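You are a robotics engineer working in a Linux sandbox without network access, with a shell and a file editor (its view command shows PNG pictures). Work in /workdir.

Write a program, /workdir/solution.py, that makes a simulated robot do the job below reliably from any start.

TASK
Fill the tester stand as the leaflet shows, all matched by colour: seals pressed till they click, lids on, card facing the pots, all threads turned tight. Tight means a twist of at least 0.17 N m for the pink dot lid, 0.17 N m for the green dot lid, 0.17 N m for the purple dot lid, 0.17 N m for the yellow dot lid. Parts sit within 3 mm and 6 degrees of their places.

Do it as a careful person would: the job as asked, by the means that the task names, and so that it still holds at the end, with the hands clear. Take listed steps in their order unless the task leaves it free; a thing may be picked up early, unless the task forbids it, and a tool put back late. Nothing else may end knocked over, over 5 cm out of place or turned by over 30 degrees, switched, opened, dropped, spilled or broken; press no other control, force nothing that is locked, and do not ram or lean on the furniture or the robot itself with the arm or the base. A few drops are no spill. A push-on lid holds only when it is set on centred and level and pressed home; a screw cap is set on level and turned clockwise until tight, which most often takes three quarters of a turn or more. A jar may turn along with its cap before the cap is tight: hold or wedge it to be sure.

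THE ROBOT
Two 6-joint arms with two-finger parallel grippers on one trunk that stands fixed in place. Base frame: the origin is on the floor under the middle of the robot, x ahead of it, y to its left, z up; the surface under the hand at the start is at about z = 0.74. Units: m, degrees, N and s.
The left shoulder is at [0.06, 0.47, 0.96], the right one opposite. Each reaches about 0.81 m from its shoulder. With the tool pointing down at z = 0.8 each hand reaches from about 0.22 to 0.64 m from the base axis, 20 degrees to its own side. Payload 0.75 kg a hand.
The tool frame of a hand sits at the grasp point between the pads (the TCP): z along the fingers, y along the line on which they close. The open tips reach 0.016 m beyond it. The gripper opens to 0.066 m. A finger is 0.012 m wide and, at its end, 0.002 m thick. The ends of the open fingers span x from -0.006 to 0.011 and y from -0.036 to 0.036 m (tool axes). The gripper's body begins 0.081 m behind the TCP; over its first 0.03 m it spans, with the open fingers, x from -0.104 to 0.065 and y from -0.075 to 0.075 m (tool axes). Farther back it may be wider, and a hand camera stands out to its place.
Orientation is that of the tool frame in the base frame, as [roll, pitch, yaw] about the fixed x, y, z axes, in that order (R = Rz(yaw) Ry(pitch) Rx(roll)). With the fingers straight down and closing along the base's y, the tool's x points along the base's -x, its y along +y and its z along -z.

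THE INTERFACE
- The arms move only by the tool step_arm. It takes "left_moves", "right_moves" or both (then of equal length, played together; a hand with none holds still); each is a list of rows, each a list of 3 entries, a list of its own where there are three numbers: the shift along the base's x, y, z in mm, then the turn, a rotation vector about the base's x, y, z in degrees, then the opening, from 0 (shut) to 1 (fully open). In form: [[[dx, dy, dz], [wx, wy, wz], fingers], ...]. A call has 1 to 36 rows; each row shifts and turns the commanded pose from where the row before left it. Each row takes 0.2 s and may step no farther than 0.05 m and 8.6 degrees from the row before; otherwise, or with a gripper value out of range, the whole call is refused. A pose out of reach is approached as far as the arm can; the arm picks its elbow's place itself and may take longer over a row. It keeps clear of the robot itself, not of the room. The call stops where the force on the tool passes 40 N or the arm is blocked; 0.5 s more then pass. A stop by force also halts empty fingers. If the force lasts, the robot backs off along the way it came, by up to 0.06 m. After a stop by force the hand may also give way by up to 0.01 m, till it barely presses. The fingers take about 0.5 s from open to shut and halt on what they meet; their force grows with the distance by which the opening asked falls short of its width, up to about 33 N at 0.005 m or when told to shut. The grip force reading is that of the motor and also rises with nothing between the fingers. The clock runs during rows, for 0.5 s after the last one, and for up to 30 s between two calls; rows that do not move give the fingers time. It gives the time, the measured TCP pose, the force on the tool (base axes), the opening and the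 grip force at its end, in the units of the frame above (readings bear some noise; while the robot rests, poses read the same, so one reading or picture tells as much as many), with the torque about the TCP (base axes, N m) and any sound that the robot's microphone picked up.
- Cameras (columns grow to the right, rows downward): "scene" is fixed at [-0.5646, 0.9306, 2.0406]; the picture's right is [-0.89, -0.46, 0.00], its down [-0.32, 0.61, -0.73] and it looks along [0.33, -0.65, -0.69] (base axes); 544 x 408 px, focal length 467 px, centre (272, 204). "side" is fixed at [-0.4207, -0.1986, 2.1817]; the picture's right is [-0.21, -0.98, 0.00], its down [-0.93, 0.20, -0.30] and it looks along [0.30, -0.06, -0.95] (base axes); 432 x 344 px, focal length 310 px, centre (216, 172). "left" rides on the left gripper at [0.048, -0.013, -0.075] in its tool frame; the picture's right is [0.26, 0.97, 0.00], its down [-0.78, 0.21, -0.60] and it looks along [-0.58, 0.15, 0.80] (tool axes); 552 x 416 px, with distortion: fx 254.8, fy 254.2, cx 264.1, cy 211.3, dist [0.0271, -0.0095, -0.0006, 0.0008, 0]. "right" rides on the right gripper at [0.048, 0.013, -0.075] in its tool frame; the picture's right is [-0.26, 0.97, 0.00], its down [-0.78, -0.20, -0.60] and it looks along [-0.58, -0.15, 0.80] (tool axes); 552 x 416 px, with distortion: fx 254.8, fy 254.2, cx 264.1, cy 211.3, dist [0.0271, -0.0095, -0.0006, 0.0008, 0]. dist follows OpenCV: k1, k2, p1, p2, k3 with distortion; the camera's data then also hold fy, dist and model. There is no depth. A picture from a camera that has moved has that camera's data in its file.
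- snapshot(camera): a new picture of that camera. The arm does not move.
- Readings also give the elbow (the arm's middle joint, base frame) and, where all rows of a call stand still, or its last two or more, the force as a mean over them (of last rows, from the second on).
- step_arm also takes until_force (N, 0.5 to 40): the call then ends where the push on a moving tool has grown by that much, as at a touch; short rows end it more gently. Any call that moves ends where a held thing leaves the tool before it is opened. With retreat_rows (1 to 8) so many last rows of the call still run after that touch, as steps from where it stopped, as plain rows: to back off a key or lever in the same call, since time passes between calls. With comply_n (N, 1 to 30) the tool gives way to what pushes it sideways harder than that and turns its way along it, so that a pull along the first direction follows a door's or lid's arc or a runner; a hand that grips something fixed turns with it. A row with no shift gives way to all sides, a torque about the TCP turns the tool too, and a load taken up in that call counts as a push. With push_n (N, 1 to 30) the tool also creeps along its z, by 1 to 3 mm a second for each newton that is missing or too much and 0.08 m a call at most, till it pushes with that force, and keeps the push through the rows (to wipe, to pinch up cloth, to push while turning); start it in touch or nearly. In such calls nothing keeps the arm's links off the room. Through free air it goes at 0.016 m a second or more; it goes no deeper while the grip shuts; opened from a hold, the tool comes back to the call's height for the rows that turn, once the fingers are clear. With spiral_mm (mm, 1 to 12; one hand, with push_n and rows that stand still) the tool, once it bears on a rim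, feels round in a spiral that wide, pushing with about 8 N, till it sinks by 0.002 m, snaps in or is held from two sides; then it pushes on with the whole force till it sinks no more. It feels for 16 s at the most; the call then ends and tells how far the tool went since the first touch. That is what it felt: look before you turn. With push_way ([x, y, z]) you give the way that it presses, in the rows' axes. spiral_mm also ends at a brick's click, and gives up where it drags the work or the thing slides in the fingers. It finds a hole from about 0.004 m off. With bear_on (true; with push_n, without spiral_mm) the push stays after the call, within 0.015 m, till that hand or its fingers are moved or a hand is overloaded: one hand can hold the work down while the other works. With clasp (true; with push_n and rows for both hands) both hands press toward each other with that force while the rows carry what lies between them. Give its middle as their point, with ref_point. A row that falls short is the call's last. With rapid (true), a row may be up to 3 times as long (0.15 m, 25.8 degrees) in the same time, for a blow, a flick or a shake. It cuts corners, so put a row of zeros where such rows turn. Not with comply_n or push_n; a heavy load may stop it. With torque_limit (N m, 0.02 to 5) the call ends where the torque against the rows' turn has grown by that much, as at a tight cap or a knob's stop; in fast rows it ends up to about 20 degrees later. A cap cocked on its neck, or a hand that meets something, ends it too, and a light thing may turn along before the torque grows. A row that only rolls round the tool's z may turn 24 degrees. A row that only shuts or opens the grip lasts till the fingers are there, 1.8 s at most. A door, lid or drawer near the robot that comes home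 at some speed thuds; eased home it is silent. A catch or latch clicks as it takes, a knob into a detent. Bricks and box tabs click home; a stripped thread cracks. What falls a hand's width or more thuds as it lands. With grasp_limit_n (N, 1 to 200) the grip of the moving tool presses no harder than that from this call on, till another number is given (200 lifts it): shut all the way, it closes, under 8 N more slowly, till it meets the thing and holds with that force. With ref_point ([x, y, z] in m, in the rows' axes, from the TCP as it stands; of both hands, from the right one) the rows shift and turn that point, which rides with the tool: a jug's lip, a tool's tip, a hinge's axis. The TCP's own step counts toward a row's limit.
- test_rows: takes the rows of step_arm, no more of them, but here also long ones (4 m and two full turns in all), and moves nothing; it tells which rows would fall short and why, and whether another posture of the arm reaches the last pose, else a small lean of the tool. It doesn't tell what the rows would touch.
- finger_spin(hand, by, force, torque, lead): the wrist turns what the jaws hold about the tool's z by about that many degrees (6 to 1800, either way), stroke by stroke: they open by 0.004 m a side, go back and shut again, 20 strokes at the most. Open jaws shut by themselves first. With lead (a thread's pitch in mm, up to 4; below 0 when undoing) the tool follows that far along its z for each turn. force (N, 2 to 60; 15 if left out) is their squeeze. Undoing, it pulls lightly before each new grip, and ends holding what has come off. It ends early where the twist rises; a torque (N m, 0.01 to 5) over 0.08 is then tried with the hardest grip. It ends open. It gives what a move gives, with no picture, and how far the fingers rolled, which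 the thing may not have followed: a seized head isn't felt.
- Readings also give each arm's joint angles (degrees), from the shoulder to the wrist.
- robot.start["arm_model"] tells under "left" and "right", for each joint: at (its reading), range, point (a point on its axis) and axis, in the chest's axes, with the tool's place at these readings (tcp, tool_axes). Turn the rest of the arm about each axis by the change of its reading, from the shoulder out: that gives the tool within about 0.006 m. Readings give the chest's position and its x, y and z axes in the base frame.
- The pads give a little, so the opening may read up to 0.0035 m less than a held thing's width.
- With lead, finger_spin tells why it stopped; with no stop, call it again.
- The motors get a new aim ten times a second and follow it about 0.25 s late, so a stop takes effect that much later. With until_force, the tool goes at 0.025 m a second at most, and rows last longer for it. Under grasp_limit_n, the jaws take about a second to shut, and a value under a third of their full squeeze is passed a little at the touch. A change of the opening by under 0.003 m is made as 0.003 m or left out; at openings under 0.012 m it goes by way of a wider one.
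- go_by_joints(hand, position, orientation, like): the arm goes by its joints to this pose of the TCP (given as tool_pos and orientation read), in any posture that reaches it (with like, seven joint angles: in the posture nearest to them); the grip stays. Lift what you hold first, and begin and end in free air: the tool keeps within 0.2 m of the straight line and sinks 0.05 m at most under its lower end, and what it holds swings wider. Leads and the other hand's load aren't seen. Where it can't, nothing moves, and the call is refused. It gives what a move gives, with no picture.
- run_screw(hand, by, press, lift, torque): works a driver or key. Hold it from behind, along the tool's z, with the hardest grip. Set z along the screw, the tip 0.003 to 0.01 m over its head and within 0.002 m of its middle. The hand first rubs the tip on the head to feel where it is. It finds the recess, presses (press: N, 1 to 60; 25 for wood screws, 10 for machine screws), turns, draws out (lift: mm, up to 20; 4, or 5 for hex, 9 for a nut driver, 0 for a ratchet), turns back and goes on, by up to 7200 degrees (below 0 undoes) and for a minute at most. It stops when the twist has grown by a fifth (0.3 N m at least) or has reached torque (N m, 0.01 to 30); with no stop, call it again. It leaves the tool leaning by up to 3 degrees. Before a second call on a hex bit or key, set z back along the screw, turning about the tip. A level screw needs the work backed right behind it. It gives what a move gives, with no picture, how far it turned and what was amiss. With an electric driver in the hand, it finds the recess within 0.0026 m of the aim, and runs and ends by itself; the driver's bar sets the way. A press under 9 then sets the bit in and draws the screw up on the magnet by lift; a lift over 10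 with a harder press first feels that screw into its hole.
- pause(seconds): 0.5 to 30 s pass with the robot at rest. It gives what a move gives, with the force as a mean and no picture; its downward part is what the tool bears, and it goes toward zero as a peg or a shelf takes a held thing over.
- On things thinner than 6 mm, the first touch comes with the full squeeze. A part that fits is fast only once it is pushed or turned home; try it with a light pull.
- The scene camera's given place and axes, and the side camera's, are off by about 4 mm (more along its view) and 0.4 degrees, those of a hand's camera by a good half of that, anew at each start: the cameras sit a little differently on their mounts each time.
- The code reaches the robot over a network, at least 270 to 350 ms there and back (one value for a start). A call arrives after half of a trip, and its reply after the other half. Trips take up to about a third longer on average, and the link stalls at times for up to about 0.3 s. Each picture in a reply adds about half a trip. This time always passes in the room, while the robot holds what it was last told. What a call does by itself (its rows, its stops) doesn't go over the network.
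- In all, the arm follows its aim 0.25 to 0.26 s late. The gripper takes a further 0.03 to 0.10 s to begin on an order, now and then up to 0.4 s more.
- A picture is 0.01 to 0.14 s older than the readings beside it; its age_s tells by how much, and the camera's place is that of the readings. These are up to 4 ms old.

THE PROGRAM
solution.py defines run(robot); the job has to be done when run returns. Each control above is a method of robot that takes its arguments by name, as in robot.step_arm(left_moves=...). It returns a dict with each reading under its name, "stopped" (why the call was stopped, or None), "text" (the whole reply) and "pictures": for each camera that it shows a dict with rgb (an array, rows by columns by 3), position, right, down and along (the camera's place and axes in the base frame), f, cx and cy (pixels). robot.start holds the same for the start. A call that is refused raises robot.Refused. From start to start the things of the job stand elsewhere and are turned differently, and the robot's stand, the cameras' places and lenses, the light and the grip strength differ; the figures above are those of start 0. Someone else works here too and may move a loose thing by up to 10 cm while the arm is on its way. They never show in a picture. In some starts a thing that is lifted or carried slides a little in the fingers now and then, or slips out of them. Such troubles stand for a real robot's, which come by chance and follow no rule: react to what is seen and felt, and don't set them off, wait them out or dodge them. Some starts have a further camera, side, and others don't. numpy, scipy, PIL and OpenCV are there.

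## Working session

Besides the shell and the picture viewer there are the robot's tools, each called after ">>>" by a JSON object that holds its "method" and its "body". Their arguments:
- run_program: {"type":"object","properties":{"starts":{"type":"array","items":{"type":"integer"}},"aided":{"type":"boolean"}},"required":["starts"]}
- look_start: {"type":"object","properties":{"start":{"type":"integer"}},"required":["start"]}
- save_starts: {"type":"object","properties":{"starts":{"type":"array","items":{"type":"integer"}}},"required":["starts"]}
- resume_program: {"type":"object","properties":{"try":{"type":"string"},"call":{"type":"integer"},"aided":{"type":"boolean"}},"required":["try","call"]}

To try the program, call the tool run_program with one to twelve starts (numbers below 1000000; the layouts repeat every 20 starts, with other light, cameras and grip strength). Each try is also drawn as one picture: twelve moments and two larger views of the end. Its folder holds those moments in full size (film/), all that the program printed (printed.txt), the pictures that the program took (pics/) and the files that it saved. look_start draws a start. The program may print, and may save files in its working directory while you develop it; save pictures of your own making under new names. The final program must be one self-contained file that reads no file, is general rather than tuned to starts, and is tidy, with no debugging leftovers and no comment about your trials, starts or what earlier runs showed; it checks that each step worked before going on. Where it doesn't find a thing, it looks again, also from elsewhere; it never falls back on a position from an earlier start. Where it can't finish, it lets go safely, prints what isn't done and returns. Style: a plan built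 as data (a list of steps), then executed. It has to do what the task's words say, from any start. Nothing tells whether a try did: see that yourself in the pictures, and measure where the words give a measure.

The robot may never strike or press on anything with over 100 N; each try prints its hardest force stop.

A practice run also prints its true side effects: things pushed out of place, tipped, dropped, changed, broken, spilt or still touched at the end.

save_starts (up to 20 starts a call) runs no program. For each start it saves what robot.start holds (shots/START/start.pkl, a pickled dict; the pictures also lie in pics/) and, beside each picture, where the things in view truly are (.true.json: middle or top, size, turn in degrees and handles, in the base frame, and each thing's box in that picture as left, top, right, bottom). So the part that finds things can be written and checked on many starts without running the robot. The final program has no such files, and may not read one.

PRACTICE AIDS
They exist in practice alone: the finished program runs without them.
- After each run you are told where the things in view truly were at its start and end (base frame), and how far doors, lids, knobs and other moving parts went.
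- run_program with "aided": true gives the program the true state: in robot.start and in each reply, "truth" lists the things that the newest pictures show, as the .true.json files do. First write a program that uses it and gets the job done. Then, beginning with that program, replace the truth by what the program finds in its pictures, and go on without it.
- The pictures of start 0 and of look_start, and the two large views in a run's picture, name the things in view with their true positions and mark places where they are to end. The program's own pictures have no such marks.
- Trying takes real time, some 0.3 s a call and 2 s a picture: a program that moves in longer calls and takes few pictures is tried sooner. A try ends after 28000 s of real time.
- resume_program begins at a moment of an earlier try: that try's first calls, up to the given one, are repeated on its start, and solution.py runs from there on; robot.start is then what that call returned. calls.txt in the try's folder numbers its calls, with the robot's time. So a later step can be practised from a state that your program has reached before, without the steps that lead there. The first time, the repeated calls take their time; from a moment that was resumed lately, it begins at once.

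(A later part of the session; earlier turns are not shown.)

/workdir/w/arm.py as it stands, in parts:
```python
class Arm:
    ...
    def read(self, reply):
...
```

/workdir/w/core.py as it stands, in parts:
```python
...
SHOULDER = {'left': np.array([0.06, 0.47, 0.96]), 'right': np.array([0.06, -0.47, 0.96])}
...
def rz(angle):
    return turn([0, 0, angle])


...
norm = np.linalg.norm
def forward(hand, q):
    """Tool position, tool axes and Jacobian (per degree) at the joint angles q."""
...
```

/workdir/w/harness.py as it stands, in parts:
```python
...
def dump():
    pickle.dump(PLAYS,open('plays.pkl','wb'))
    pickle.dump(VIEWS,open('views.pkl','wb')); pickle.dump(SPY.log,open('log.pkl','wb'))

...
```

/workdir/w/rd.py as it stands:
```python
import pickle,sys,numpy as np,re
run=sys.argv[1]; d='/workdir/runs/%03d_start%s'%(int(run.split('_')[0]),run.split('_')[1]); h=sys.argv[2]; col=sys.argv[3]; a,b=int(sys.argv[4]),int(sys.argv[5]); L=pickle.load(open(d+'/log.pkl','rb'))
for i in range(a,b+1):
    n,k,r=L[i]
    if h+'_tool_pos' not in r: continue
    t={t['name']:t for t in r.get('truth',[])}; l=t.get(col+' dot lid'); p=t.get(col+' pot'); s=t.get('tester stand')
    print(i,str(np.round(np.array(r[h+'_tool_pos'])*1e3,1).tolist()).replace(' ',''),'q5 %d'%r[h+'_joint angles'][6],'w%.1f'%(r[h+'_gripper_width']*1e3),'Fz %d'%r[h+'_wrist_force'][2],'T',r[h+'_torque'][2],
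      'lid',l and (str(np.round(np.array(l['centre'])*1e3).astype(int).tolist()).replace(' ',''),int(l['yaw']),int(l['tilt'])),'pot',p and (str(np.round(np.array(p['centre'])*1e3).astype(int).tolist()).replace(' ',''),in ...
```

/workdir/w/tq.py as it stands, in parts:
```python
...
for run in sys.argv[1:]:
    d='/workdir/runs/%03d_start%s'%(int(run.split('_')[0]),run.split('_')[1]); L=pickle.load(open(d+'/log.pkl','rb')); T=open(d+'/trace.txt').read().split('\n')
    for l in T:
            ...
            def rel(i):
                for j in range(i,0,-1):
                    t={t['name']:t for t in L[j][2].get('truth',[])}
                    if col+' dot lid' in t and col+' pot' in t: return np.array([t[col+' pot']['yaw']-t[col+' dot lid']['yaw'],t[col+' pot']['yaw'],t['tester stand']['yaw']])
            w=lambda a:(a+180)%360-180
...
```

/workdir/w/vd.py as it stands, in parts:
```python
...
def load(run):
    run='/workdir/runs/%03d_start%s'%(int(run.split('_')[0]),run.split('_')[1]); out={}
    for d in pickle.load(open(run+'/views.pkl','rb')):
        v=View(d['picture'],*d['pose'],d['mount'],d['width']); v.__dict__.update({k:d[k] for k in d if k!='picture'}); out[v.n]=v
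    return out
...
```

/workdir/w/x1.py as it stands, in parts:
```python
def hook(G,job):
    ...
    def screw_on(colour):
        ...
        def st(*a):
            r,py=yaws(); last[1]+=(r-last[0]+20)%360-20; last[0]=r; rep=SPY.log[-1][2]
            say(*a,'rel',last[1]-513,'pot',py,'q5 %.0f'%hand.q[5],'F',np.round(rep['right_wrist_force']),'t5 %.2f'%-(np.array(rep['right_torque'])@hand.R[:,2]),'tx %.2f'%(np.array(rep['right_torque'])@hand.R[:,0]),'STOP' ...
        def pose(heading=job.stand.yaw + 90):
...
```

```bash
cd /workdir/w && sed -n '/6 screw_on/,$p' ../runs/027_start3/trace.txt | grep -v "see \|approach\|  q " | cut -c1-150 | head -90
```

```text
[132 189s] ===== 6 screw_on yellow
[138 199s]   settled off [0.4,-0.1,-1.2]
[141 203s] grip 3 rel -499.0 pot -94.0 q5 -135 F [ 0. -1.  4.] t5 0.07 tx -0.01  
[142 205s] grip 3 rel -482.0 pot -97.0 q5 -115 F [ 2. -0.  5.] t5 0.09 tx -0.13  
[143 206s] grip 3 rel -477.0 pot -111.0 q5 -95 F [2. 1. 4.] t5 0.14 tx -0.17  
[144 207s] grip 3 rel -465.0 pot -120.0 q5 -75 F [ 0. -3.  4.] t5 0.07 tx -0.19  
[146 210s] grip 10 rel -446.0 pot -121.0 q5 -55 F [ 0. -2. 11.] t5 0.14 tx 0.04  
[147 211s] grip 10 rel -428.0 pot -123.0 q5 -35 F [3. 5. 2.] t5 0.14 tx 0.05  
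[148 213s] grip 10 rel -415.0 pot -129.0 q5 -15 F [5. 4. 5.] t5 0.11 tx -0.01  
[149 214s] grip 10 rel -409.0 pot -143.0 q5 5 F [-2. -5. -0.] t5 0.12 tx 0.11  
[151 217s] grip 16 rel -392.0 pot -145.0 q5 25 F [-0. -0.  7.] t5 0.12 tx 0.05  
[152 218s] grip 16 rel -375.0 pot -147.0 q5 45 F [2. 3. 5.] t5 0.14 tx 0.03  
[153 220s] grip 16 rel -356.0 pot -149.0 q5 65 F [1. 1. 5.] t5 0.09 tx 0.09  
[154 221s] grip 16 rel -340.0 pot -153.0 q5 85 F [1. 1. 3.] t5 0.07 tx -0.04  
[156 224s]   z 0.8067
[163 234s]   settled off [-0.6,0.5,-1.2]
[164 235s]   contact 0.5
[166 239s] tips 10 rel -333.0 pot -156.0 q5 68 F [2. 2. 6.] t5 0.12 tx -0.04  
[167 240s] tips 10 rel -325.0 pot -157.0 q5 78 F [2. 1. 4.] t5 0.10 tx -0.18  
[168 242s] tips 10 rel -316.0 pot -157.0 q5 88 F [4. 4. 5.] t5 0.08 tx 0.16  
[170 246s] tips 20 rel -306.0 pot -158.0 q5 99 F [ 3.  2. 13.] t5 0.10 tx 0.03  
[171 247s] tips 20 rel -297.0 pot -158.0 q5 108 F [ 4.  4. 14.] t5 0.12 tx 0.23  
[172 249s] tips 20 rel -287.0 pot -158.0 q5 119 F [ 3.  4. 12.] t5 0.08 tx 0.03  
[174 252s] tips 32 rel -278.0 pot -159.0 q5 129 F [ 4.  3. 23.] t5 0.11 tx 0.19  
[175 254s] tips 32 rel -268.0 pot -159.0 q5 140 F [ 3.  2. 22.] t5 0.11 tx 0.13  
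[176 256s] tips 32 rel -259.0 pot -160.0 q5 150 F [ 5.  4. 24.] t5 0.13 tx 0.15  
[177 258s] tips lim 0.12 rel -251.0 pot -160.0 q5 158 F [ 4.  4. 21.] t5 0.13 tx 0.23  
[178 261s] tips lim 0.09 rel -244.0 pot -161.0 q5 167 F [ 6.  7. 23.] t5 0.11 tx 0.35  
[179 264s] tips lim 0.07 rel -236.0 pot -161.0 q5 175 F [ 2.  0. 19.] t5 0.08 tx 0.31  
[180 265s]   >> stopped in row 3 (right hand): the torque grew by the amount asked; the commanded pose is now the measured one
[180 265s] tips lim 0.05 rel -235.0 pot -161.0 q5 175 F [1. 2. 3.] t5 -0.06 tx 0.08 STOP 
[190 282s]   settled off [0.1,0.8,-0.2]
[191 284s] regrip rel -236.0 pot -161.0 q5 -155 F [1. 2. 0.] t5 0.02 tx 0.11  
[192 286s] up rel -236.0 pot -162.0 q5 -158 F [-0.  0. -4.] t5 -0.06 tx 0.08  
[192 286s] [ 0.333 -0.09   0.931] {'name': 'yellow pot', 'centre': [0.333, -0.09, 0.939], 'size': [0.049, 0.049, 0.042], 'yaw': -162.0, 'tilt': 1, 'fo
[193 290s] L [ 0.2898 -0.0111  0.9345] [ 0.288  -0.0121  0.931 ]
[194 292s] L [ 0.3264 -0.0783  0.9213] [ 0.333 -0.09   0.931] {'name': 'yellow pot', 'centre': [0.336, -0.092, 0.941], 'size': [0.049, 0.049, 0.042], 
[195 294s] left closed 0.0465 rel -246.0 pot -173.0 q5 -158 F [-0. -1. -3.] t5 -0.02 tx 0.03  
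[195 294s] {'name': 'yellow pot', 'centre': [0.335, -0.093, 0.942], 'size': [0.049, 0.049, 0.042], 'yaw': -173.0, 'tilt': 3, 'foot_top_z': [0.919, 0.9
[196 299s] air rel -206.0 pot -173.0 q5 -118 F [-2. -4. -3.] t5 0.15 tx -0.18  
[197 304s] air rel -166.0 pot -173.0 q5 -77 F [-6. -9. -6.] t5 0.16 tx -0.41  
[198 308s] air rel -123.0 pot -171.0 q5 -36 F [-3. -5. -3.] t5 0.10 tx -0.42  
[199 313s] air rel -81.0 pot -170.0 q5 5 F [-5. -8. -6.] t5 0.09 tx -0.16  
[200 318s] air rel -41.0 pot -170.0 q5 46 F [-5. -8. -4.] t5 0.10 tx -0.05  
[201 322s] air rel -10.0 pot -170.0 q5 76 F [-1. -2. -2.] t5 0.11 tx 0.36  
[202 323s]   back rel -12.0 pot -170.0 q5 74 F [-4. -6. -4.] t5 -0.10 tx -0.07  
[203 334s]   >> stopped in row 30 (right hand): the torque grew by the amount asked; the commanded pose is now the measured one
[203 334s] air lim 0.06 rel 1.0 pot -170.0 q5 87 F [ 0. -1. -0.] t5 -0.01 tx -0.02 STOP 
[204 335s]   back rel -2.0 pot -170.0 q5 84 F [3. 4. 1.] t5 -0.14 tx 0.02  
[205 343s]   >> stopped in row 16 (right hand): the torque grew by the amount asked; the commanded pose is now the measured one
[205 343s] air lim 0.1 rel 4.0 pot -170.0 q5 91 F [-2. -2. -1.] t5 -0.00 tx -0.04 STOP 
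[206 345s]   back rel 1.0 pot -170.0 q5 88 F [2. 4. 2.] t5 -0.15 tx 0.08  
[207 352s]   >> stopped in row 16 (right hand): the torque grew by the amount asked; the commanded pose is now the measured one
[207 352s] air lim 0.14 rel 8.0 pot -170.0 q5 95 F [-0. -2. -1.] t5 -0.07 tx 0.02 STOP 
[208 354s]   back rel 5.0 pot -170.0 q5 92 F [3. 2. 2.] t5 -0.22 tx 0.17  
[209 359s]   >> stopped in row 12 (right hand): the torque grew by the amount asked; the commanded pose is now the measured one
[209 359s] air lim 0.17 rel 9.0 pot -170.0 q5 96 F [ 0. -2. -1.] t5 -0.06 tx 0.03 STOP 
[210 360s]   back rel 7.0 pot -170.0 q5 94 F [1. 4. 2.] t5 -0.27 tx 0.08  
[211 366s]   >> stopped in row 14 (right hand): the torque grew by the amount asked; the commanded pose is now the measured one
[211 366s] air lim 0.2 rel 12.0 pot -170.0 q5 99 F [-1. -0. -0.] t5 -0.01 tx -0.05 STOP 
[212 368s]   back rel 11.0 pot -169.0 q5 96 F [3. 4. 2.] t5 -0.27 tx 0.16  
[213 374s]   >> stopped in row 18 (right hand): the torque grew by the amount asked; the commanded pose is now the measured one
[213 374s] air lim 0.25 rel 17.0 pot -169.0 q5 103 F [-1. -0. -1.] t5 -0.17 tx 0.05 STOP 
[214 376s]   back rel 16.0 pot -167.0 q5 100 F [1. 2. 0.] t5 -0.34 tx 0.09  
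[215 384s]   >> stopped in row 27 (left hand): the held thing left the tool; the commanded pose is now the measured one
[215 384s] air lim 0.3 rel 18.0 pot -177.0 q5 112 F [ 0. -2. -1.] t5 -0.04 tx -0.06 STOP 
[216 386s]   back rel 17.0 pot -175.0 q5 110 F [ 1.  2. -0.] t5 -0.08 tx 0.08  
[217 394s] air lim 0.4 rel 18.0 pot 168.0 q5 127 F [1. 1. 1.] t5 0.08 tx 0.09  
[218 396s] air rel 19.0 pot 163.0 q5 132 F [1. 0. 1.] t5 0.07 tx 0.07  
[219 398s] air rel 18.0 pot 158.0 q5 137 F [-2. -2. -1.] t5 0.02 tx -0.02  
[220 399s] air rel 19.0 pot 153.0 q5 142 F [2. 1. 1.] t5 0.06 tx 0.09  
[221 401s] air rel 19.0 pot 148.0 q5 147 F [-0. -1. -1.] t5 0.06 tx -0.03  
[222 403s] air rel 19.0 pot 143.0 q5 152 F [-1. -2. -1.] t5 0.07 tx 0.03  
[223 405s] air rel 19.0 pot 138.0 q5 157 F [ 0.  0. -0.] t5 0.08 tx 0.01  
[224 406s] air rel 19.0 pot 132.0 q5 162 F [-4. -5. -2.] t5 0.06 tx -0.01  
[225 408s] air rel 19.0 pot 127.0 q5 168 F [-2. -6. -2.] t5 0.06 tx 0.03  
[226 408s] yep[24,55,173] t17 yes[17,53,208] t17 yel[17,53,204] t17 cac[-299,173,-8] t3
```

```bash
cd /workdir/w && python rd.py 25_16 left purple 546 558 | cut -c1-130; python rd.py 25_16 left purple 624 637 | cut -c1-130; grep "  q " ../runs/025_start16/trace.txt | tail -9 | cut -c1-110; for s in 2 4 5 6 8 9 11 12 13 14 15 16; do echo -n "$s: "; sed -n '/15 screw_on/,$p' ../runs/025_start$s/trace.txt | awk '/=====/{on=($0~/screw_on/); if(on) printf "| "} on&&/  z /{printf "%d ", $4*1000}'; echo; done
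```

```text
546 [291.6,-9.6,793.5] q5 159 w48.6 Fz 2 T 0.01 lid ('[297,3,799]', -54, 1) pot ('[296,3,773]', 33, 1) st -85 
547 [291.5,-9.8,792.5] q5 159 w48.6 Fz 12 T -0.02 lid ('[296,3,798]', -54, 0) pot ('[296,3,773]', 34, 0) st -85 
548 [291.7,-9.9,790.1] q5 -153 w48.6 Fz 13 T 0.23 lid ('[296,2,798]', -9, 0) pot ('[296,2,773]', 91, 0) st -85 
549 [291.6,-10.1,790.3] q5 -153 w48.6 Fz 9 T -0.09 lid ('[296,2,798]', -9, 0) pot ('[296,2,773]', 91, 0) st -85 
550 [292.4,-12.1,789.6] q5 -153 w61.6 Fz 0 T 0.04 lid ('[296,2,798]', -9, 0) pot ('[296,2,773]', 91, 0) st -85 
551 [295.0,-12.4,784.7] q5 154 w61.6 Fz 0 T 0.01 lid ('[295,2,798]', 77, 0) pot ('[295,2,773]', 178, 0) st -85 
552 [290.8,-9.1,783.2] q5 158 w61.6 Fz 1 T -0.1 lid ('[295,2,798]', 77, 0) pot ('[295,2,773]', 178, 0) st -85 
553 [290.4,-8.6,783.1] q5 159 w47.6 Fz 2 T -0.06 lid ('[296,3,798]', 78, 0) pot ('[296,3,773]', 179, 0) st -85 
554 [290.6,-8.6,782.9] q5 159 w47.6 Fz 13 T 0.04 lid ('[296,3,798]', 79, 0) pot ('[296,3,773]', 179, 0) st -85 
555 [290.3,-8.5,782.2] q5 -154 w47.6 Fz 14 T 0.17 lid ('[296,4,799]', 123, 2) pot ('[295,3,774]', -136, 2) st -85 
556 [290.1,-8.8,782.3] q5 -153 w47.6 Fz 8 T -0.03 lid ('[296,3,799]', 122, 2) pot ('[295,2,774]', -136, 2) st -85 
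557 [291.6,-10.1,782.4] q5 -153 w61.6 Fz 0 T 0.06 lid ('[295,2,798]', 122, 0) pot ('[295,2,773]', -136, 0) st -85 
558 [293.5,-10.1,836.9] q5 -153 w61.6 Fz -1 T 0.02 lid ('[295,2,798]', 122, 0) pot ('[295,2,773]', -136, 0) st -85 
624 [289.9,-10.5,797.4] q5 160 w61.6 Fz 0 T 0.01 lid ('[295,3,797]', -135, 0) pot ('[295,3,773]', 160, 0) st -85 
625 [289.5,-10.6,797.1] q5 160 w48.6 Fz 2 T -0.01 lid ('[295,3,797]', -136, 0) pot ('[295,3,773]', 159, 0) st -85 
626 [289.8,-10.9,796.6] q5 160 w48.6 Fz 14 T 0.03 lid ('[295,2,797]', -135, 0) pot ('[295,2,773]', 160, 0) st -85 
627 [290.7,-10.5,793.8] q5 -153 w48.6 Fz 12 T 0.23 lid ('[295,2,796]', -90, 0) pot ('[295,2,773]', -40, 0) st -85 
628 [291.0,-10.7,793.8] q5 -154 w48.6 Fz 9 T -0.01 lid ('[295,1,796]', -90, 0) pot ('[295,2,773]', -41, 0) st -85 
629 [291.9,-13.8,793.2] q5 -153 w61.6 Fz 1 T -0.05 lid ('[296,3,796]', -91, 0) pot ('[296,3,773]', -41, 0) st -85 
630 [290.2,-15.8,788.5] q5 154 w61.6 Fz 0 T -0.03 lid ('[295,2,796]', -59, 0) pot ('[295,2,773]', -10, 0) st -85 
631 [289.7,-9.3,785.3] q5 160 w61.6 Fz 0 T -0.01 lid ('[295,2,796]', -59, 0) pot ('[295,2,773]', -10, 0) st -85 
632 [289.0,-8.1,785.2] q5 161 w47.6 Fz 0 T -0.01 lid ('[295,3,796]', -59, 0) pot ('[295,3,773]', -10, 0) st -85 
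633 [289.2,-8.9,784.6] q5 161 w47.6 Fz 15 T -0.02 lid ('[295,2,796]', -59, 0) pot ('[295,2,773]', -9, 0) st -85 
634 [288.2,-9.1,783.7] q5 -154 w47.6 Fz 12 T 0.18 lid ('[295,2,796]', -14, 1) pot ('[295,2,773]', 35, 1) st -85 
635 [288.4,-9.4,783.8] q5 -154 w47.6 Fz 7 T 0.0 lid ('[296,2,796]', -15, 1) pot ('[295,2,773]', 35, 1) st -85 
636 [289.0,-11.0,784.0] q5 -154 w61.6 Fz 1 T -0.06 lid ('[295,2,796]', -15, 0) pot ('[295,2,773]', 35, 0) st -85 
637 [288.3,-11.2,838.8] q5 -154 w61.6 Fz -2 T 0.05 lid ('[295,2,796]', -15, 0) pot ('[295,2,773]', 35, 0) st -85 
[596 957s]   q [62. 40. 67.  5. 72. -2.] right lean[-4.4  0.4 -0.1] roll-1.5 rise-5.8
[620 995s]   q [-66.  40.  71.   7.  66. -74.] left lean[-5.9  2.9  0.1] roll0.3 rise3.8
[640 1036s]   q [-66.  40.  69.   6.  69. -70.] left lean[-5.5  2.7  0.1] roll0.3 rise4.5
[651 1051s]   q [-66.  40.  68.   6.  69. -71.] left lean[-5.6  2.7  0.1] roll0.3 rise4.4
[666 1077s]   q [24. 31. 92.  4. 56. -3.] right lean[-3.4  1.  -0.1] roll-1.5 rise-6.6
[690 1110s]   q [57. 29. 89.  5. 62. 52.] right lean[-4.   0.6 -0.1] roll-1.5 rise-5.1
[710 1151s]   q [57. 29. 87.  5. 65. 52.] right lean[-4.7 -0.2 -0.1] roll-1.5 rise-5.0
[723 1172s]   q [57. 29. 87.  4. 65. 52.] right lean[-4.1  1.1 -0.1] roll-1.5 rise-4.5
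[740 1199s]   q [-18.  20.  99.   4.  61.  74.] left lean[-5.6  2.7  0.1] roll0.3 rise4.4
2: | 806 803 | 802 798 | 803 800 | 807 803 
4: | 805 803 | 806 803 | 805 802 | 807 804 
5: | 804 801 | 805 801 | 806 802 | 807 801 
6: | 805 802 | 804 802 | 805 802 | 804 799 
8: | 804 801 | 802 798 | 806 802 | 806 803 
9: | 805 802 | 806 803 | 806 805 | 805 803 
11: | 803 799 | 804 796 | 805 804 | 805 803 
12: | 805 801 | 804 800 | 806 802 | 805 801 
13: | 806 803 | 804 800 | 804 801 | 806 803 
14: | 805 802 | 805 802 | 805 801 | 804 802 
15: | 805 802 | 803 803 | 805 803 | 805 802 
16: | 805 802 | 804 802 | 791 783 793 786 837 | 797 787 | 802 797 
```

```bash
cd /workdir/w && for p in "5 14" "6 7" "6 22" "8 6" "13 6"; do set -- $p; echo "--- start $1 step $2"; sed -n "/===== $2 /,/===== $(($2+1)) /p" ../runs/025_start$1/trace.txt | grep -B7 "TROUBLE the stand" | grep -v "  q \|settled\|^--" | cut -c1-140; done
```

```text
--- start 5 step 14
[309 468s]   r see pink lid [0.98] d[-1.1,-1.5,1.1] tilt1.6 err[8.8,-9.9,3.5]
[309 468s]   held [9.5,0.1,20.8] w 0.0488
[313 474s]   r see stand [0.53] NO
[313 474s]   r see pink lid [1.0] d[-1.1,-1.1,-0.5] tilt2.0 err[2.4,-4.6,0.5]
[313 474s]   held [11.1,0.2,20.6] w 0.0484
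[313 474s] find stand
[316 482s]   l see stand [0.96] d[-5.9,1.9,0.2] tilt0.6 err[-2.6,1.2,0.2] yaw1.2
[316 482s] TROUBLE the stand is not where it was
--- start 6 step 7
[178 263s] ===== 7 press_seal pink
[180 268s] approach left stand
[183 273s]   l see stand [0.44, 0.29] NO
[183 273s] find stand
[187 281s]   r see stand [0.91] d[5.9,-0.1,4.5] tilt0.5 err[5.9,-12.0,4.5] yaw-2.9
[187 281s] TROUBLE the stand is not where it was
--- start 6 step 22
[561 870s] approach left card
[564 874s]   l see card [0.82] d[-6.6,1.8,0.8] tilt1.6 err[-3.1,4.5,1.2] yaw1.2
[571 884s]   held [-28.1,0.0,89.3] w 0.0008
[575 890s]   l see stand [0.62, 0.92] d[-7.4,15.9,3.0] tilt0.8 err[2.9,4.8,3.0] yaw1.8
[575 890s]   held [-28.1,0.0,89.3] w 0.0008
[575 890s] TROUBLE the stand is not where it was
--- start 8 step 6
[167 253s]   r see pink seal [0.78] d[2.1,1.1,1.9] tilt0.9 err[1.8,-7.0,5.9]
[167 253s]   held [5.9,-0.2,23.8] w 0.013
[171 259s]   r see stand [0.5] NO
[171 259s]   r see pink seal [0.64] d[-0.1,-0.2,-0.2] tilt2.1 err[1.7,-3.6,7.3]
[171 259s]   held [6.2,-0.3,23.9] w 0.013
[171 259s] find stand
[175 267s]   l see stand [0.93] d[-3.9,2.8,1.0] tilt0.6 err[0.1,1.9,1.0] yaw-1.8
[175 267s] TROUBLE the stand is not where it was
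[177 271s]   z 1.0019
[177 271s] ===== 6 set_on seal pink
[181 279s]   r see stand [0.5] NO
[181 279s]   r see pink seal [0.64] d[0.1,0.1,-0.5] tilt0.5 err[1.8,-4.3,7.0]
[181 279s]   held [6.2,-0.3,24.5] w 0.013
[181 279s] find stand
[185 288s]   l see stand [0.93] d[2.2,-1.5,1.2] tilt0.1 err[4.9,-0.8,1.2] yaw-1.8
[185 288s] TROUBLE the stand is not where it was
--- start 13 step 6
[165 246s]   r see pink seal [0.78] d[3.2,1.5,2.6] tilt2.7 err[-0.7,-3.3,8.0]
[165 246s]   held [5.6,-0.2,25.0] w 0.0128
[169 252s]   r see stand [0.34] NO
[169 252s]   r see pink seal [0.62] d[0.1,-0.0,-0.2] tilt0.3 err[-4.2,-0.6,8.6]
[169 252s]   held [5.6,-0.3,25.2] w 0.0128
[169 252s] find stand
[173 261s]   l see stand [0.96] d[0.3,6.8,1.5] tilt0.8 err[5.5,7.5,1.5] yaw0.3
[173 261s] TROUBLE the stand is not where it was
[175 264s]   z 1.0047
[175 264s] ===== 6 set_on seal pink
[179 273s]   r see stand [0.43] NO
[179 273s]   r see pink seal [0.64] d[-0.1,-0.1,-0.1] tilt0.1 err[-2.7,-0.0,8.9]
[179 273s]   held [5.8,-0.3,25.2] w 0.0128
[179 273s] find stand
[183 281s]   l see stand [0.96] d[0.6,-0.2,0.1] tilt0.1 err[7.9,4.3,0.1] yaw0.5
[183 281s] TROUBLE the stand is not where it was
```

```bash
cd /workdir/w && python sv.py 2 1.3 25_5:313 25_6:183 25_8:171 25_13:169; cat sv.py
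```

```text
from vd import *
# sv.py cols scale run:n,n,n ...
cols,S=int(sys.argv[1]),float(sys.argv[2]); ims=[]
for a in sys.argv[3:]:
    run,ns=a.split(':'); V=load(run); ims+=[show(V[int(n)],S) for n in ns.split(',')]
sheet(ims,cols)
```

View /workdir/w/a.png

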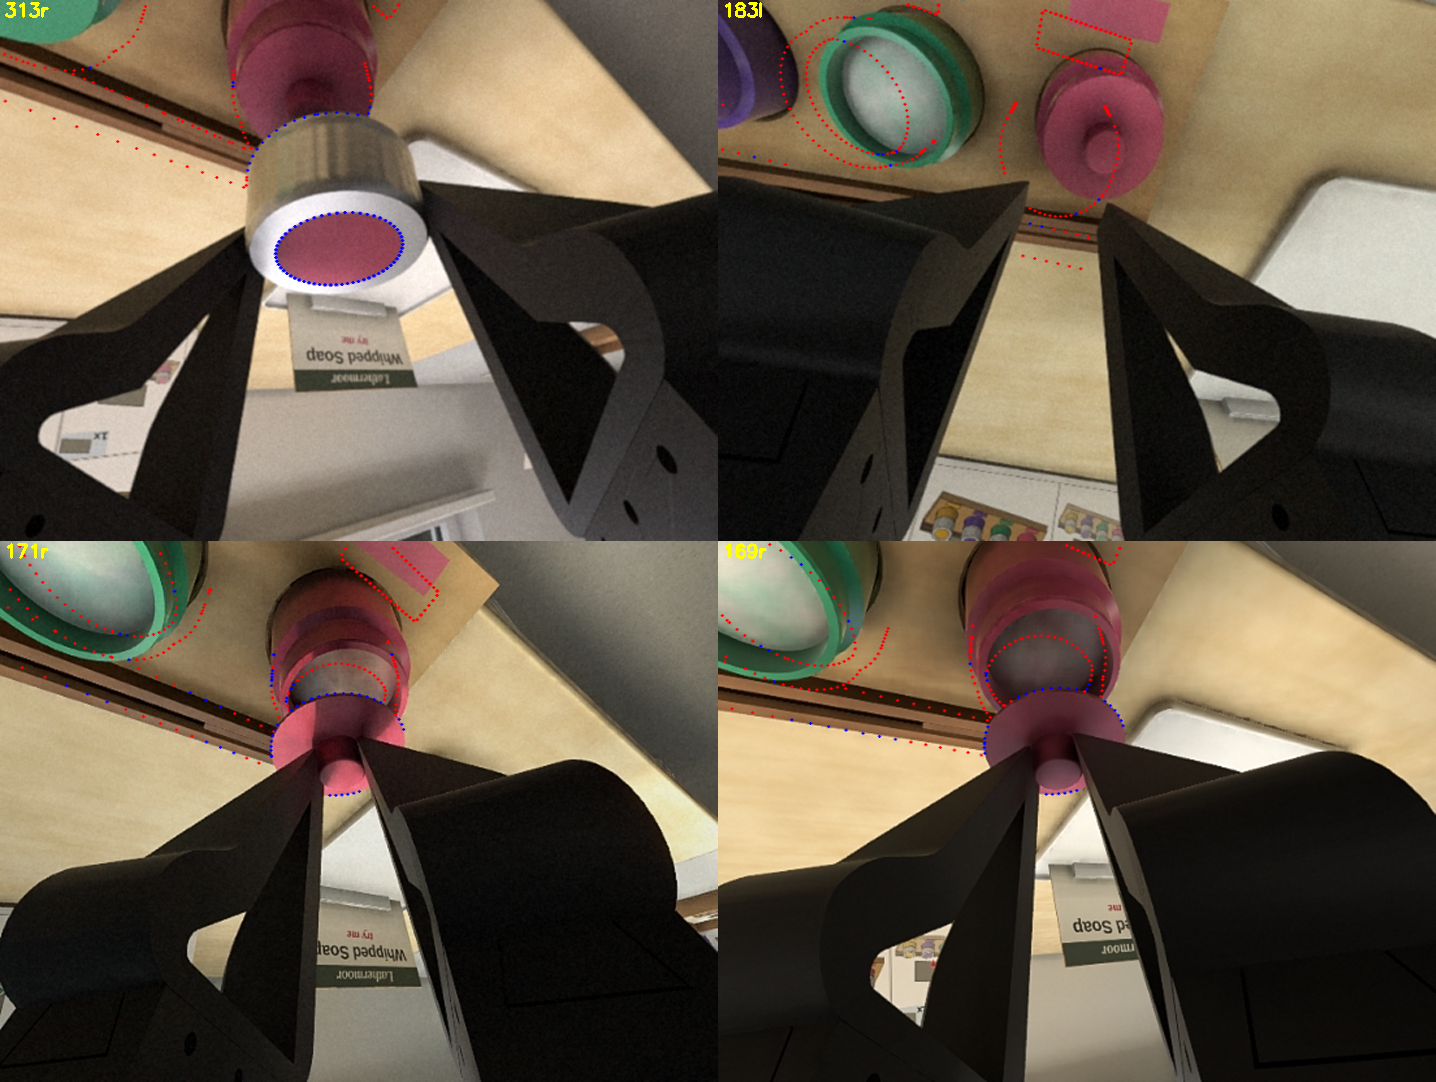

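```bash
cd /workdir/w && for p in "2 14" "9 20" "11 5" "14 5" ; do set -- $p; echo "--- start $1 step $2"; sed -n "/===== $2 /,/===== $(($2+1)) /p" ../runs/025_start$1/trace.txt | grep -B6 "TROUBLE" | grep -v "  q \|settled\|^--" | cut -c1-140; done; echo; sed -n "/===== 18 /,/===== 19 /p" ../runs/025_start16/trace.txt | sed -n 12,24p | cut -c1-140
```

```text
--- start 2 step 14
[313 456s]   r see stand [0.98] d[1.1,-0.7,-0.1] tilt0.2 err[1.0,-4.5,-0.1] yaw-0.3
[313 456s]   r see pink lid [1.0] d[-0.1,-0.0,0.1] tilt0.5 err[0.7,-4.2,-0.1]
[313 456s]   held [6.8,0.0,20.5] w 0.0487
[315 458s]   r see stand [0.99] d[-0.9,0.6,-0.4] tilt0.2 err[-0.1,-3.7,-0.4] yaw-0.4
[315 458s]   r see pink lid [1.0] d[-0.1,-0.0,0.0] tilt0.4 err[0.3,-3.2,0.7]
[315 458s]   held [6.9,0.1,20.5] w 0.0487
[319 467s] TROUBLE the pink lid does not go down
--- start 9 step 20
[481 785s]   r see stand [0.84] d[-0.2,1.0,2.5] tilt0.9 err[-4.7,6.1,2.5] yaw1.0
[481 785s]   r see yellow lid [1.0] d[-0.4,0.1,0.2] tilt0.6 err[-3.3,5.2,1.6]
[481 785s]   held [2.6,0.1,20.9] w 0.0489
[484 789s]   r see stand [0.92] d[0.2,0.6,0.3] tilt0.1 err[-4.8,5.2,0.3] yaw1.1
[484 789s]   r see yellow lid [1.0] d[-0.0,0.1,-0.0] tilt0.4 err[-2.7,5.4,1.3]
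[484 789s]   held [2.6,0.1,21.0] w 0.0489
[488 798s] TROUBLE the yellow lid does not go down
--- start 11 step 5
[187 277s]   r see stand [0.87] d[-0.2,-0.2,0.0] tilt0.3 err[-11.9,11.9,0.0] yaw-1.2
[187 277s]   r see yellow pot [0.77] d[0.1,-0.0,-0.0] tilt0.5 err[-15.5,12.6,0.1]
[187 277s]   held [18.5,0.6,32.3] w 0.0474
[189 279s]   r see stand [0.89] d[0.1,-0.6,0.1] tilt0.3 err[-12.0,11.2,0.1] yaw-1.4
[189 279s]   r see yellow pot [0.77] d[0.2,-0.0,-0.1] tilt1.6 err[-16.1,12.9,0.2]
[189 279s]   held [18.4,0.6,32.4] w 0.0474
[193 285s] TROUBLE the yellow pot does not go down
--- start 14 step 5
[148 222s]   l see stand [0.94] d[-0.6,0.0,-0.3] tilt0.1 err[-4.3,0.1,-0.3] yaw1.0
[148 222s]   l see yellow pot [0.98] d[0.1,0.2,-0.0] tilt0.8 err[-1.7,0.2,-0.5]
[148 222s]   held [8.7,0.3,32.9] w 0.0478
[150 224s]   l see stand [0.93] d[0.3,0.2,-0.0] tilt0.2 err[-4.1,0.3,-0.0] yaw0.9
[150 224s]   l see yellow pot [0.98] d[0.2,0.1,-0.1] tilt0.6 err[-1.4,0.4,-0.7]
[150 224s]   held [8.6,0.4,33.0] w 0.0478
[154 232s] TROUBLE the yellow pot does not go down

[474 734s]   r see purple lid [0.97] d[-0.2,-0.1,0.1] tilt0.9 err[-2.3,-1.9,-0.1]
[474 734s]   held [3.8,0.0,22.2] w 0.0486
[476 737s]   r see stand [0.92] d[-0.3,-0.4,-0.3] tilt0.2 err[-3.7,-2.6,-0.3] yaw-0.8
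[476 737s]   r see purple lid [0.93] d[0.2,-0.0,-0.1] tilt0.7 err[-3.0,-2.2,-0.5]
[476 737s]   held [3.6,-0.0,22.3] w 0.0486
[478 739s]   r see stand [0.91] d[-0.2,0.2,-0.0] tilt0.0 err[-3.9,-2.1,-0.0] yaw-0.8
[478 739s]   r see purple lid [0.99] d[-0.2,-0.0,0.1] tilt0.5 err[-2.7,-1.4,-0.6]
[478 739s]   held [3.7,-0.0,22.2] w 0.0486
[484 751s]   z 0.8146
[486 753s]   r see stand [0.8] d[-1.5,-0.2,-1.7] tilt0.5 err[-5.4,-2.2,-1.7] yaw-0.6
[486 753s]   r see purple lid [0.94] d[-1.6,-0.6,3.0] tilt5.1 err[-3.0,-2.4,0.3]
[486 753s]   sits True
[486 753s] ===== 19 screw_on purple
```

```bash
cd /workdir/w && cat > rel.py <<'EOF'
import pickle,sys,numpy as np
exec(open('core.py').read())
run=sys.argv[1]; d='/workdir/runs/%03d_start%s'%(int(run.split('_')[0]),run.split('_')[1]); h=sys.argv[2]; col,kind=sys.argv[3:5]; a,b=int(sys.argv[5]),int(sys.argv[6]); L=pickle.load(open(d+'/log.pkl','rb'))
for i in range(a,b+1):
    n,k,r=L[i]
    if h+'_tool_pos' not in r: continue
    t={t['name']:t for t in r.get('truth',[])}; o=t.get(col+(' dot lid' if kind=='lid' else ' '+kind)); s=t.get('tester stand')
    if not(o and s): continue
    ref=np.array(t[col+' pot']['centre']) if kind!='pot' else np.array(s['centre'])+rz(s['yaw'])@[(['pink','green','purple','yellow'].index(col)-1.5)*.074,-.0074,0]
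    print(i,str(np.round(np.array(r[h+'_tool_pos'])*1e3,1).tolist()).replace(' ',''),'F',np.round(r[h+'_wrist_force']).astype(int),'off',np.round((np.array(o['centre'])-ref)[:2]*1e3).astype(int),'z',o['centre'][2],'tilt',o['tilt'],'stand',s['centre'][:2],s['yaw'])
EOF
python rel.py 25_2 right pink lid 314 319; python rel.py 25_9 right yellow lid 483 488; python rel.py 25_11 right yellow pot 188 193; python rel.py 25_14 left yellow pot 149 154;  python rel.py 25_16 right purple lid 477 484
```

```text
314 [290.6,135.4,822.9] F [-2 -7 -1] off [2 0] z 0.811 tilt 1 stand [0.295, 0.029] -91.0
316 [290.3,138.9,825.6] F [2 5 0] off [2 4] z 0.814 tilt 1 stand [0.295, 0.029] -91.0
317 [290.1,137.6,819.5] F [-2 -6  5] off [1 3] z 0.808 tilt 1 stand [0.295, 0.029] -91.0
318 [290.1,137.0,818.5] F [1 3 5] off [1 2] z 0.807 tilt 4 stand [0.295, 0.029] -91.0
319 [289.3,137.2,818.5] F [ -3 -10   5] off [0 2] z 0.807 tilt 5 stand [0.295, 0.029] -91.0
483 [331.4,-108.4,821.2] F [0 0 4] off [0 0] z 0.811 tilt 2 stand [0.339, -0.002] -90.0
485 [330.5,-108.3,820.0] F [-1  0  1] off [-1  1] z 0.81 tilt 2 stand [0.339, -0.002] -90.0
486 [331.4,-106.6,817.3] F [-2 -3 16] off [0 2] z 0.807 tilt 1 stand [0.34, -0.002] -90.0
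487 [331.5,-106.1,817.2] F [2 3 7] off [0 2] z 0.807 tilt 0 stand [0.34, -0.002] -90.0
488 [331.5,-107.0,816.2] F [1 1 2] off [0 2] z 0.807 tilt 1 stand [0.34, -0.002] -90.0
188 [233.1,-134.2,800.5] F [0 2 1] off [2 1] z 0.784 tilt 1 stand [0.255, -0.036] -91.0
190 [232.2,-136.4,799.6] F [ 0  1 -1] off [ 0 -2] z 0.784 tilt 1 stand [0.255, -0.036] -91.0
191 [231.8,-137.1,796.2] F [ 0 -3  5] off [ 0 -2] z 0.78 tilt 1 stand [0.255, -0.036] -91.0
192 [231.8,-137.1,796.1] F [-1 -2  5] off [ 0 -2] z 0.78 tilt 1 stand [0.255, -0.036] -91.0
193 [231.8,-137.0,796.1] F [ 0 -4  5] off [ 0 -2] z 0.78 tilt 1 stand [0.255, -0.036] -91.0
149 [329.8,-92.7,801.5] F [-4  7  1] off [-1  0] z 0.785 tilt 1 stand [0.341, 0.018] -91.0
151 [329.6,-93.1,801.7] F [-4  8  0] off [-1 -1] z 0.786 tilt 0 stand [0.341, 0.018] -91.0
152 [329.3,-95.0,796.1] F [-3  9  9] off [-2 -2] z 0.78 tilt 0 stand [0.341, 0.018] -91.0
153 [327.0,-94.7,797.5] F [-4 10  0] off [-4 -2] z 0.781 tilt 1 stand [0.341, 0.018] -91.0
154 [328.7,-95.1,796.1] F [ 3 -5  0] off [-2 -2] z 0.781 tilt 2 stand [0.341, 0.018] -91.0
477 [293.6,1.5,826.4] F [ 0 -1  1] off [-2  1] z 0.81 tilt 2 stand [0.3, 0.041] -85.0
479 [295.6,1.3,826.0] F [0 0 0] off [0 1] z 0.809 tilt 2 stand [0.3, 0.041] -85.0
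480 [294.3,1.9,822.0] F [ 0 -3  9] off [-1  0] z 0.805 tilt 2 stand [0.3, 0.041] -85.0
481 [293.5,1.5,821.6] F [-2 -6 11] off [-2  1] z 0.805 tilt 3 stand [0.3, 0.041] -85.0
482 [293.4,1.5,821.5] F [4 4 3] off [-2  0] z 0.805 tilt 4 stand [0.3, 0.041] -85.0
483 [292.7,1.0,821.7] F [ 1  1 -1] off [-3  1] z 0.805 tilt 3 stand [0.3, 0.041] -85.0
484 [292.4,1.5,821.4] F [ 3  7 -2] off [-3  2] z 0.803 tilt 9 stand [0.3, 0.041] -85.0
```

```bash
cd /workdir/w && cat > ns.py <<'EOF'
import pickle,sys,numpy as np,glob
exec(open('core.py').read())
np.set_printoptions(precision=2,suppress=True,linewidth=220)
A=[]
for d in sorted(glob.glob('/workdir/runs/%s_start*'%sys.argv[1])):
    for P in pickle.load(open(d+'/plays.pkl','rb')):
        mv=P['want']-P['q0']
        if P['rows']==1 and not P['push'].any() and np.abs(mv[:3]).max()<1e-9 and np.abs(mv[3:5]).max()>0 and P['ok']:
            J=forward(P['hand'],P['q'])[2]; R=forward(P['hand'],P['q'])[1]; J[:3]+=np.cross(J[3:].T,R[:,2]*.025).T
            a=rz(P['q'][0]); want=(J[:3]@mv)@a*1e3; e=(J[:3]@(P['q']-P['want']))@a*1e3
            A.append(np.r_[want[:2],e,mv[3:5],(P['q']-P['want'])[:5],P['way0'][3:5],int(d.split('start')[1])])
A=np.array(A); print(len(A),'want rms',np.sqrt((A[:,:2]**2).mean(0)),'err rms (radial,tang,z)',np.sqrt((A[:,2:5]**2).mean(0)),'p95',np.percentile(np.abs(A[:,2:5]),95,0))
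print('joint err rms',np.sqrt((A[:,7:12]**2).mean(0)))
for j in (0,1):
    m=A[:,5+j]; e=A[:,10+j]; rev=np.sign(m)!=A[:,12+j]
    for lo,hi in ((0,.001),(.05,.15),(.15,.3),(.3,.6),(.6,3)):
        s=(np.abs(m)>=lo)&(np.abs(m)<hi)
        print('q%d'%(3+j),lo,hi,*['%s n%d over %.2f+-%.2f'%(nm,k.sum(),(e*np.sign(m+1e-9))[k].mean(),(e*np.sign(m+1e-9))[k].std()) for nm,k in (('same',s&~rev),('rev',s&rev)) if k.any()])
EOF
python ns.py 025
```

```text
665 want rms [1.76 1.12] err rms (radial,tang,z) [1.15 0.66 0.93] p95 [2.32 1.25 1.99]
joint err rms [0.04 0.07 0.17 0.21 0.31]
q3 0 0.001 rev n97 over 0.00+-0.16
q3 0.05 0.15 same n81 over 0.03+-0.16 rev n87 over 0.02+-0.20
q3 0.15 0.3 same n87 over 0.05+-0.24 rev n112 over -0.02+-0.18
q3 0.3 0.6 same n59 over -0.01+-0.22 rev n82 over -0.03+-0.24
q3 0.6 3 same n13 over -0.13+-0.31 rev n47 over -0.01+-0.27
q4 0 0.001 rev n109 over 0.00+-0.25
q4 0.05 0.15 same n71 over 0.02+-0.24 rev n67 over 0.04+-0.29
q4 0.15 0.3 same n88 over 0.02+-0.23 rev n94 over 0.05+-0.26
q4 0.3 0.6 same n86 over -0.03+-0.26 rev n66 over 0.11+-0.36
q4 0.6 3 same n38 over -0.11+-0.41 rev n46 over -0.05+-0.56
```

```bash
cd /workdir/w && cat > ns2.py <<'EOF'
import pickle,sys,numpy as np,glob
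exec(open('core.py').read())
np.set_printoptions(precision=3,suppress=True,linewidth=220)
S=[]
for d in sorted(glob.glob('/workdir/runs/025_start*')):
    PL=pickle.load(open(d+'/plays.pkl','rb'))
    for h in('left','right'):
        seq=[]
        for P in PL:
            if P['hand']!=h: continue
            if not P['ok']: break
            if P['push'].any(): continue
            mv=P['want']-P['q0']; w=np.where(np.abs(mv)>.03,P['way'],0)
            if P['rows']>1: w=np.where(np.abs(P['want']-P['last'])>.03,P['way'],w)
            if not w.any(): continue
            ww=np.where(w,w,.6*P['way0']); b=(P['bias'][0]*(1-ww)+P['bias'][1]*(1+ww))/2
            p,R,J=forward(h,P['q']); out=norm((p-SHOULDER[h])[:2])
            ff=np.array([0,-2.2*out,-.6,0,0,0])+np.array([.22,.2+out,.45,.1,.11,.25])*ww+b
            need=ff-(P['q']-P['want'])
            # gravity levers
            J2=J[:3]+np.cross(J[3:].T,-R[:,2]*.11).T; g=-np.degrees(J2[2])
            seq.append(dict(need=need,w=w,ww=ww,g=g,out=out,nudge=P['rows']==1 and np.abs(mv[:3]).max()<1e-9,err=P['q']-P['want'],mv=mv,big=np.abs(mv[:3]).max()>4,q=P['q']))
        S.append(seq)
pickle.dump(S,open('/tmp/S.pkl','wb'))
for j in range(5):
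    co=[];res=[]
    for seq in S:
        X=np.array([[1,s['g'][j],s['w'][j],s['w'][j]*abs(s['g'][j])] for s in seq if s['w'][j]]); y=np.array([s['need'][j] for s in seq if s['w'][j]])
        if j==0: X=X[:,[0,2]]
        c=np.linalg.solve(X.T@X+1e-3*np.eye(X.shape[1]),X.T@y); co.append(c); res.append((y-X@c).std())
    print(j,'coef',np.mean(co,0),'+-',np.std(co,0),'res %.2f'%np.mean(res),'g range',np.percentile([s['g'][j] for q in S for s in q],[5,50,95]))
EOF
python ns2.py
```

```text
0 coef [-0.011  0.24 ] +- [0.068 0.036] res 0.19 g range [-0.  0.  0.]
1 coef [ 0.137 -2.766  0.044  1.502] +- [0.28  0.624 0.139 0.271] res 0.25 g range [0.29  0.482 0.608]
2 coef [ 0.2   -2.492 -0.02   1.852] +- [0.562 2.303 0.304 1.176] res 0.43 g range [0.204 0.273 0.324]
3 coef [ 0.002 -7.283  0.121  1.553] +- [0.073 5.869 0.032 2.908] res 0.19 g range [-0.008  0.     0.012]
4 coef [-0.112 -3.504  0.14   2.184] +- [0.108 4.789 0.034 4.59 ] res 0.31 g range [-0.003  0.002  0.03 ]
```

```bash
cd /workdir/w && cat > ns3.py <<'EOF'
import pickle,numpy as np
np.set_printoptions(precision=3,suppress=True,linewidth=220)
S=pickle.load(open('/tmp/S.pkl','rb'))
def sim(a,c,bigw=1.,clip=9):
    En,Es=[],[]
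    for seq in S:
        b=np.zeros((2,6))
        for s in seq:
            w=s['w']; ww=s['ww']; bb=(b[0]*(1-ww)+b[1]*(1+ww))/2
            ff=np.array([0,-2.2*s['out'],-.6,0,0,0])+np.array([.22,.2+s['out'],.45,.1,.11,.25])*ww+bb
            e=np.where(w,ff-s['need'],np.nan)
            if s['nudge']: En.append(e)
            elif not s['big']: Es.append(e)
            e=np.clip(np.nan_to_num(e),-clip,clip)*(bigw if s['big'] else 1)
            b=np.clip(b-e*(a*(w==[[-1],[1]])+c*(w==[[1],[-1]])),-.7,.7)
    with np.errstate(all='ignore'): return np.sqrt(np.nanmean(np.square(En)[:,3:5],0)),np.sqrt(np.nanmean(np.square(Es),0))[:5]
for k in ((.8,0),(.5,0),(.3,0),(.15,0),(0,0),(.8,.4),(.5,.3),(.3,.2),(.5,.3,.3),(.3,.2,.3),(.15,.1,.3),(.5,.1,.3),(.7,.2,.2),(.5,.3,0)): print(k,*sim(*k))
EOF
python ns3.py
```

```text
(0.8, 0) [0.22  0.286] [0.165 0.237 0.412 0.219 0.334]
(0.5, 0) [0.206 0.264] [0.148 0.218 0.391 0.211 0.316]
(0.3, 0) [0.208 0.26 ] [0.145 0.214 0.383 0.205 0.309]
(0.15, 0) [0.214 0.265] [0.148 0.218 0.382 0.2   0.308]
(0, 0) [0.241 0.338] [0.181 0.299 0.465 0.219 0.376]
(0.8, 0.4) [0.22  0.289] [0.155 0.227 0.388 0.21  0.32 ]
(0.5, 0.3) [0.205 0.263] [0.144 0.212 0.37  0.202 0.304]
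(0.3, 0.2) [0.203 0.255] [0.143 0.209 0.363 0.199 0.298]
(0.5, 0.3, 0.3) [0.206 0.26 ] [0.134 0.213 0.367 0.206 0.307]
(0.3, 0.2, 0.3) [0.207 0.254] [0.138 0.212 0.368 0.201 0.304]
(0.15, 0.1, 0.3) [0.214 0.262] [0.145 0.217 0.374 0.199 0.305]
(0.5, 0.1, 0.3) [0.206 0.257] [0.136 0.215 0.378 0.209 0.314]
(0.7, 0.2, 0.2) [0.211 0.269] [0.137 0.221 0.383 0.215 0.322]
(0.5, 0.3, 0) [0.212 0.264] [0.141 0.224 0.385 0.213 0.32 ]
```

```bash
cd /workdir/w && cat > ns4.py <<'EOF'
import pickle,sys,numpy as np,glob,re
exec(open('core.py').read())
R={}
for d in sorted(glob.glob('/workdir/runs/%s_start*'%sys.argv[1])):
    PL=pickle.load(open(d+'/plays.pkl','rb')); L=pickle.load(open(d+'/log.pkl','rb')); steps=[(int(a),k,c) for a,k,c in re.findall(r'\[(\d+) \d+s\] ===== \d+ (\w+ ?\w*) ?(\w*)',open(d+'/trace.txt').read())]
    for i,P in enumerate(PL):
        n=P['n']; st=[s for s in steps if s[0]<n][-1]
        if not st[1].startswith('set_on') or P['push'][2] not in(-2,-3): continue
        kind=st[1].split()[1]; t={t['name']:t for t in L[n][2]['truth']}; o=t.get(st[2]+(' dot lid' if kind=='lid' else ' '+kind))
        z=(forward(P['hand'],P['q'])[0]-forward(P['hand'],P['want'])[0])[2]*1e3
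        tz=round((o['centre'][2]-{'pot':.773,'seal':.798,'lid':.8}[kind])*1e3) if o else 99
        if P['push'][2]==-2: R.setdefault(kind,[]).append([])
        R[kind][-1].append('%d/%d'%(round(z),tz))
for k,v in R.items(): print(k,' '.join('>'.join(x) for x in v))
EOF
python ns4.py 025
```

```text
pot -1/0 0/0 0/0 3/2 0/0 0/0 6/6>0/0 0/0 -1/0 -1/0 0/0 0/0 -1/0 0/0 0/0 7/7>8/8>7/8 0/0 -1/1 0/0 0/0 -2/0 -1/0 -1/0 -1/0 -1/0 0/0 0/0 0/0 8/8>8/7>3/3 -1/0 -1/0 0/0 -1/0 -1/0 -1/0 0/0 -1/0 0/1 0/0 0/1 0/0 0/0 0/0 5/6>-1/0 0/0 0/0 -1/0 0/0 -1/0
seal -1/-1 -1/0 0/0 -1/0 -1/-1 -1/-1 -2/0 -1/0 -1/0 1/0 -1/0 2/4 -1/0 0/-1 2/3 0/0 0/1 0/0 0/0 -2/4 0/0 -1/0 0/0 0/0 0/0 0/0 -2/0 -1/0 0/3 0/0 0/0 -2/0 1/0 -1/-1 -3/1 -1/0 3/4 -1/0 -2/0 -2/0 -1/0 0/0 -1/4 -1/0 1/0 -2/0 -1/0 3/4
lid 0/0 1/0 1/1 1/1 1/0 2/2 0/1 5/3>4/3>4/2 8/7>2/1 8/7>0/0 7/6>6/5>1/1 4/3>4/3>2/1 6/6>4/5>0/0 5/5>-1/0 0/1 1/0 6/6>1/1 5/7>5/7>-1/0 0/0 2/1 2/1 0/0 5/5>4/5>4/5 -1/0 4/4>0/0 8/8>7/7>7/7 -1/0 6/6>6/5>0/0 7/6>1/1 3/1 1/0 0/0 7/6>6/6>4/4 5/5>0/0 8/8>0/0 1/1 1/1 5/4>5/4>3/2 1/0 6/5>2/1 0/0 7/7>2/2 9/7>2/1 6/7>-2/0 1/1 5/4>5/4>2/1 0/0 1/0 8/7>7/6>4/3 7/7>7/7>6/7 2/1
```

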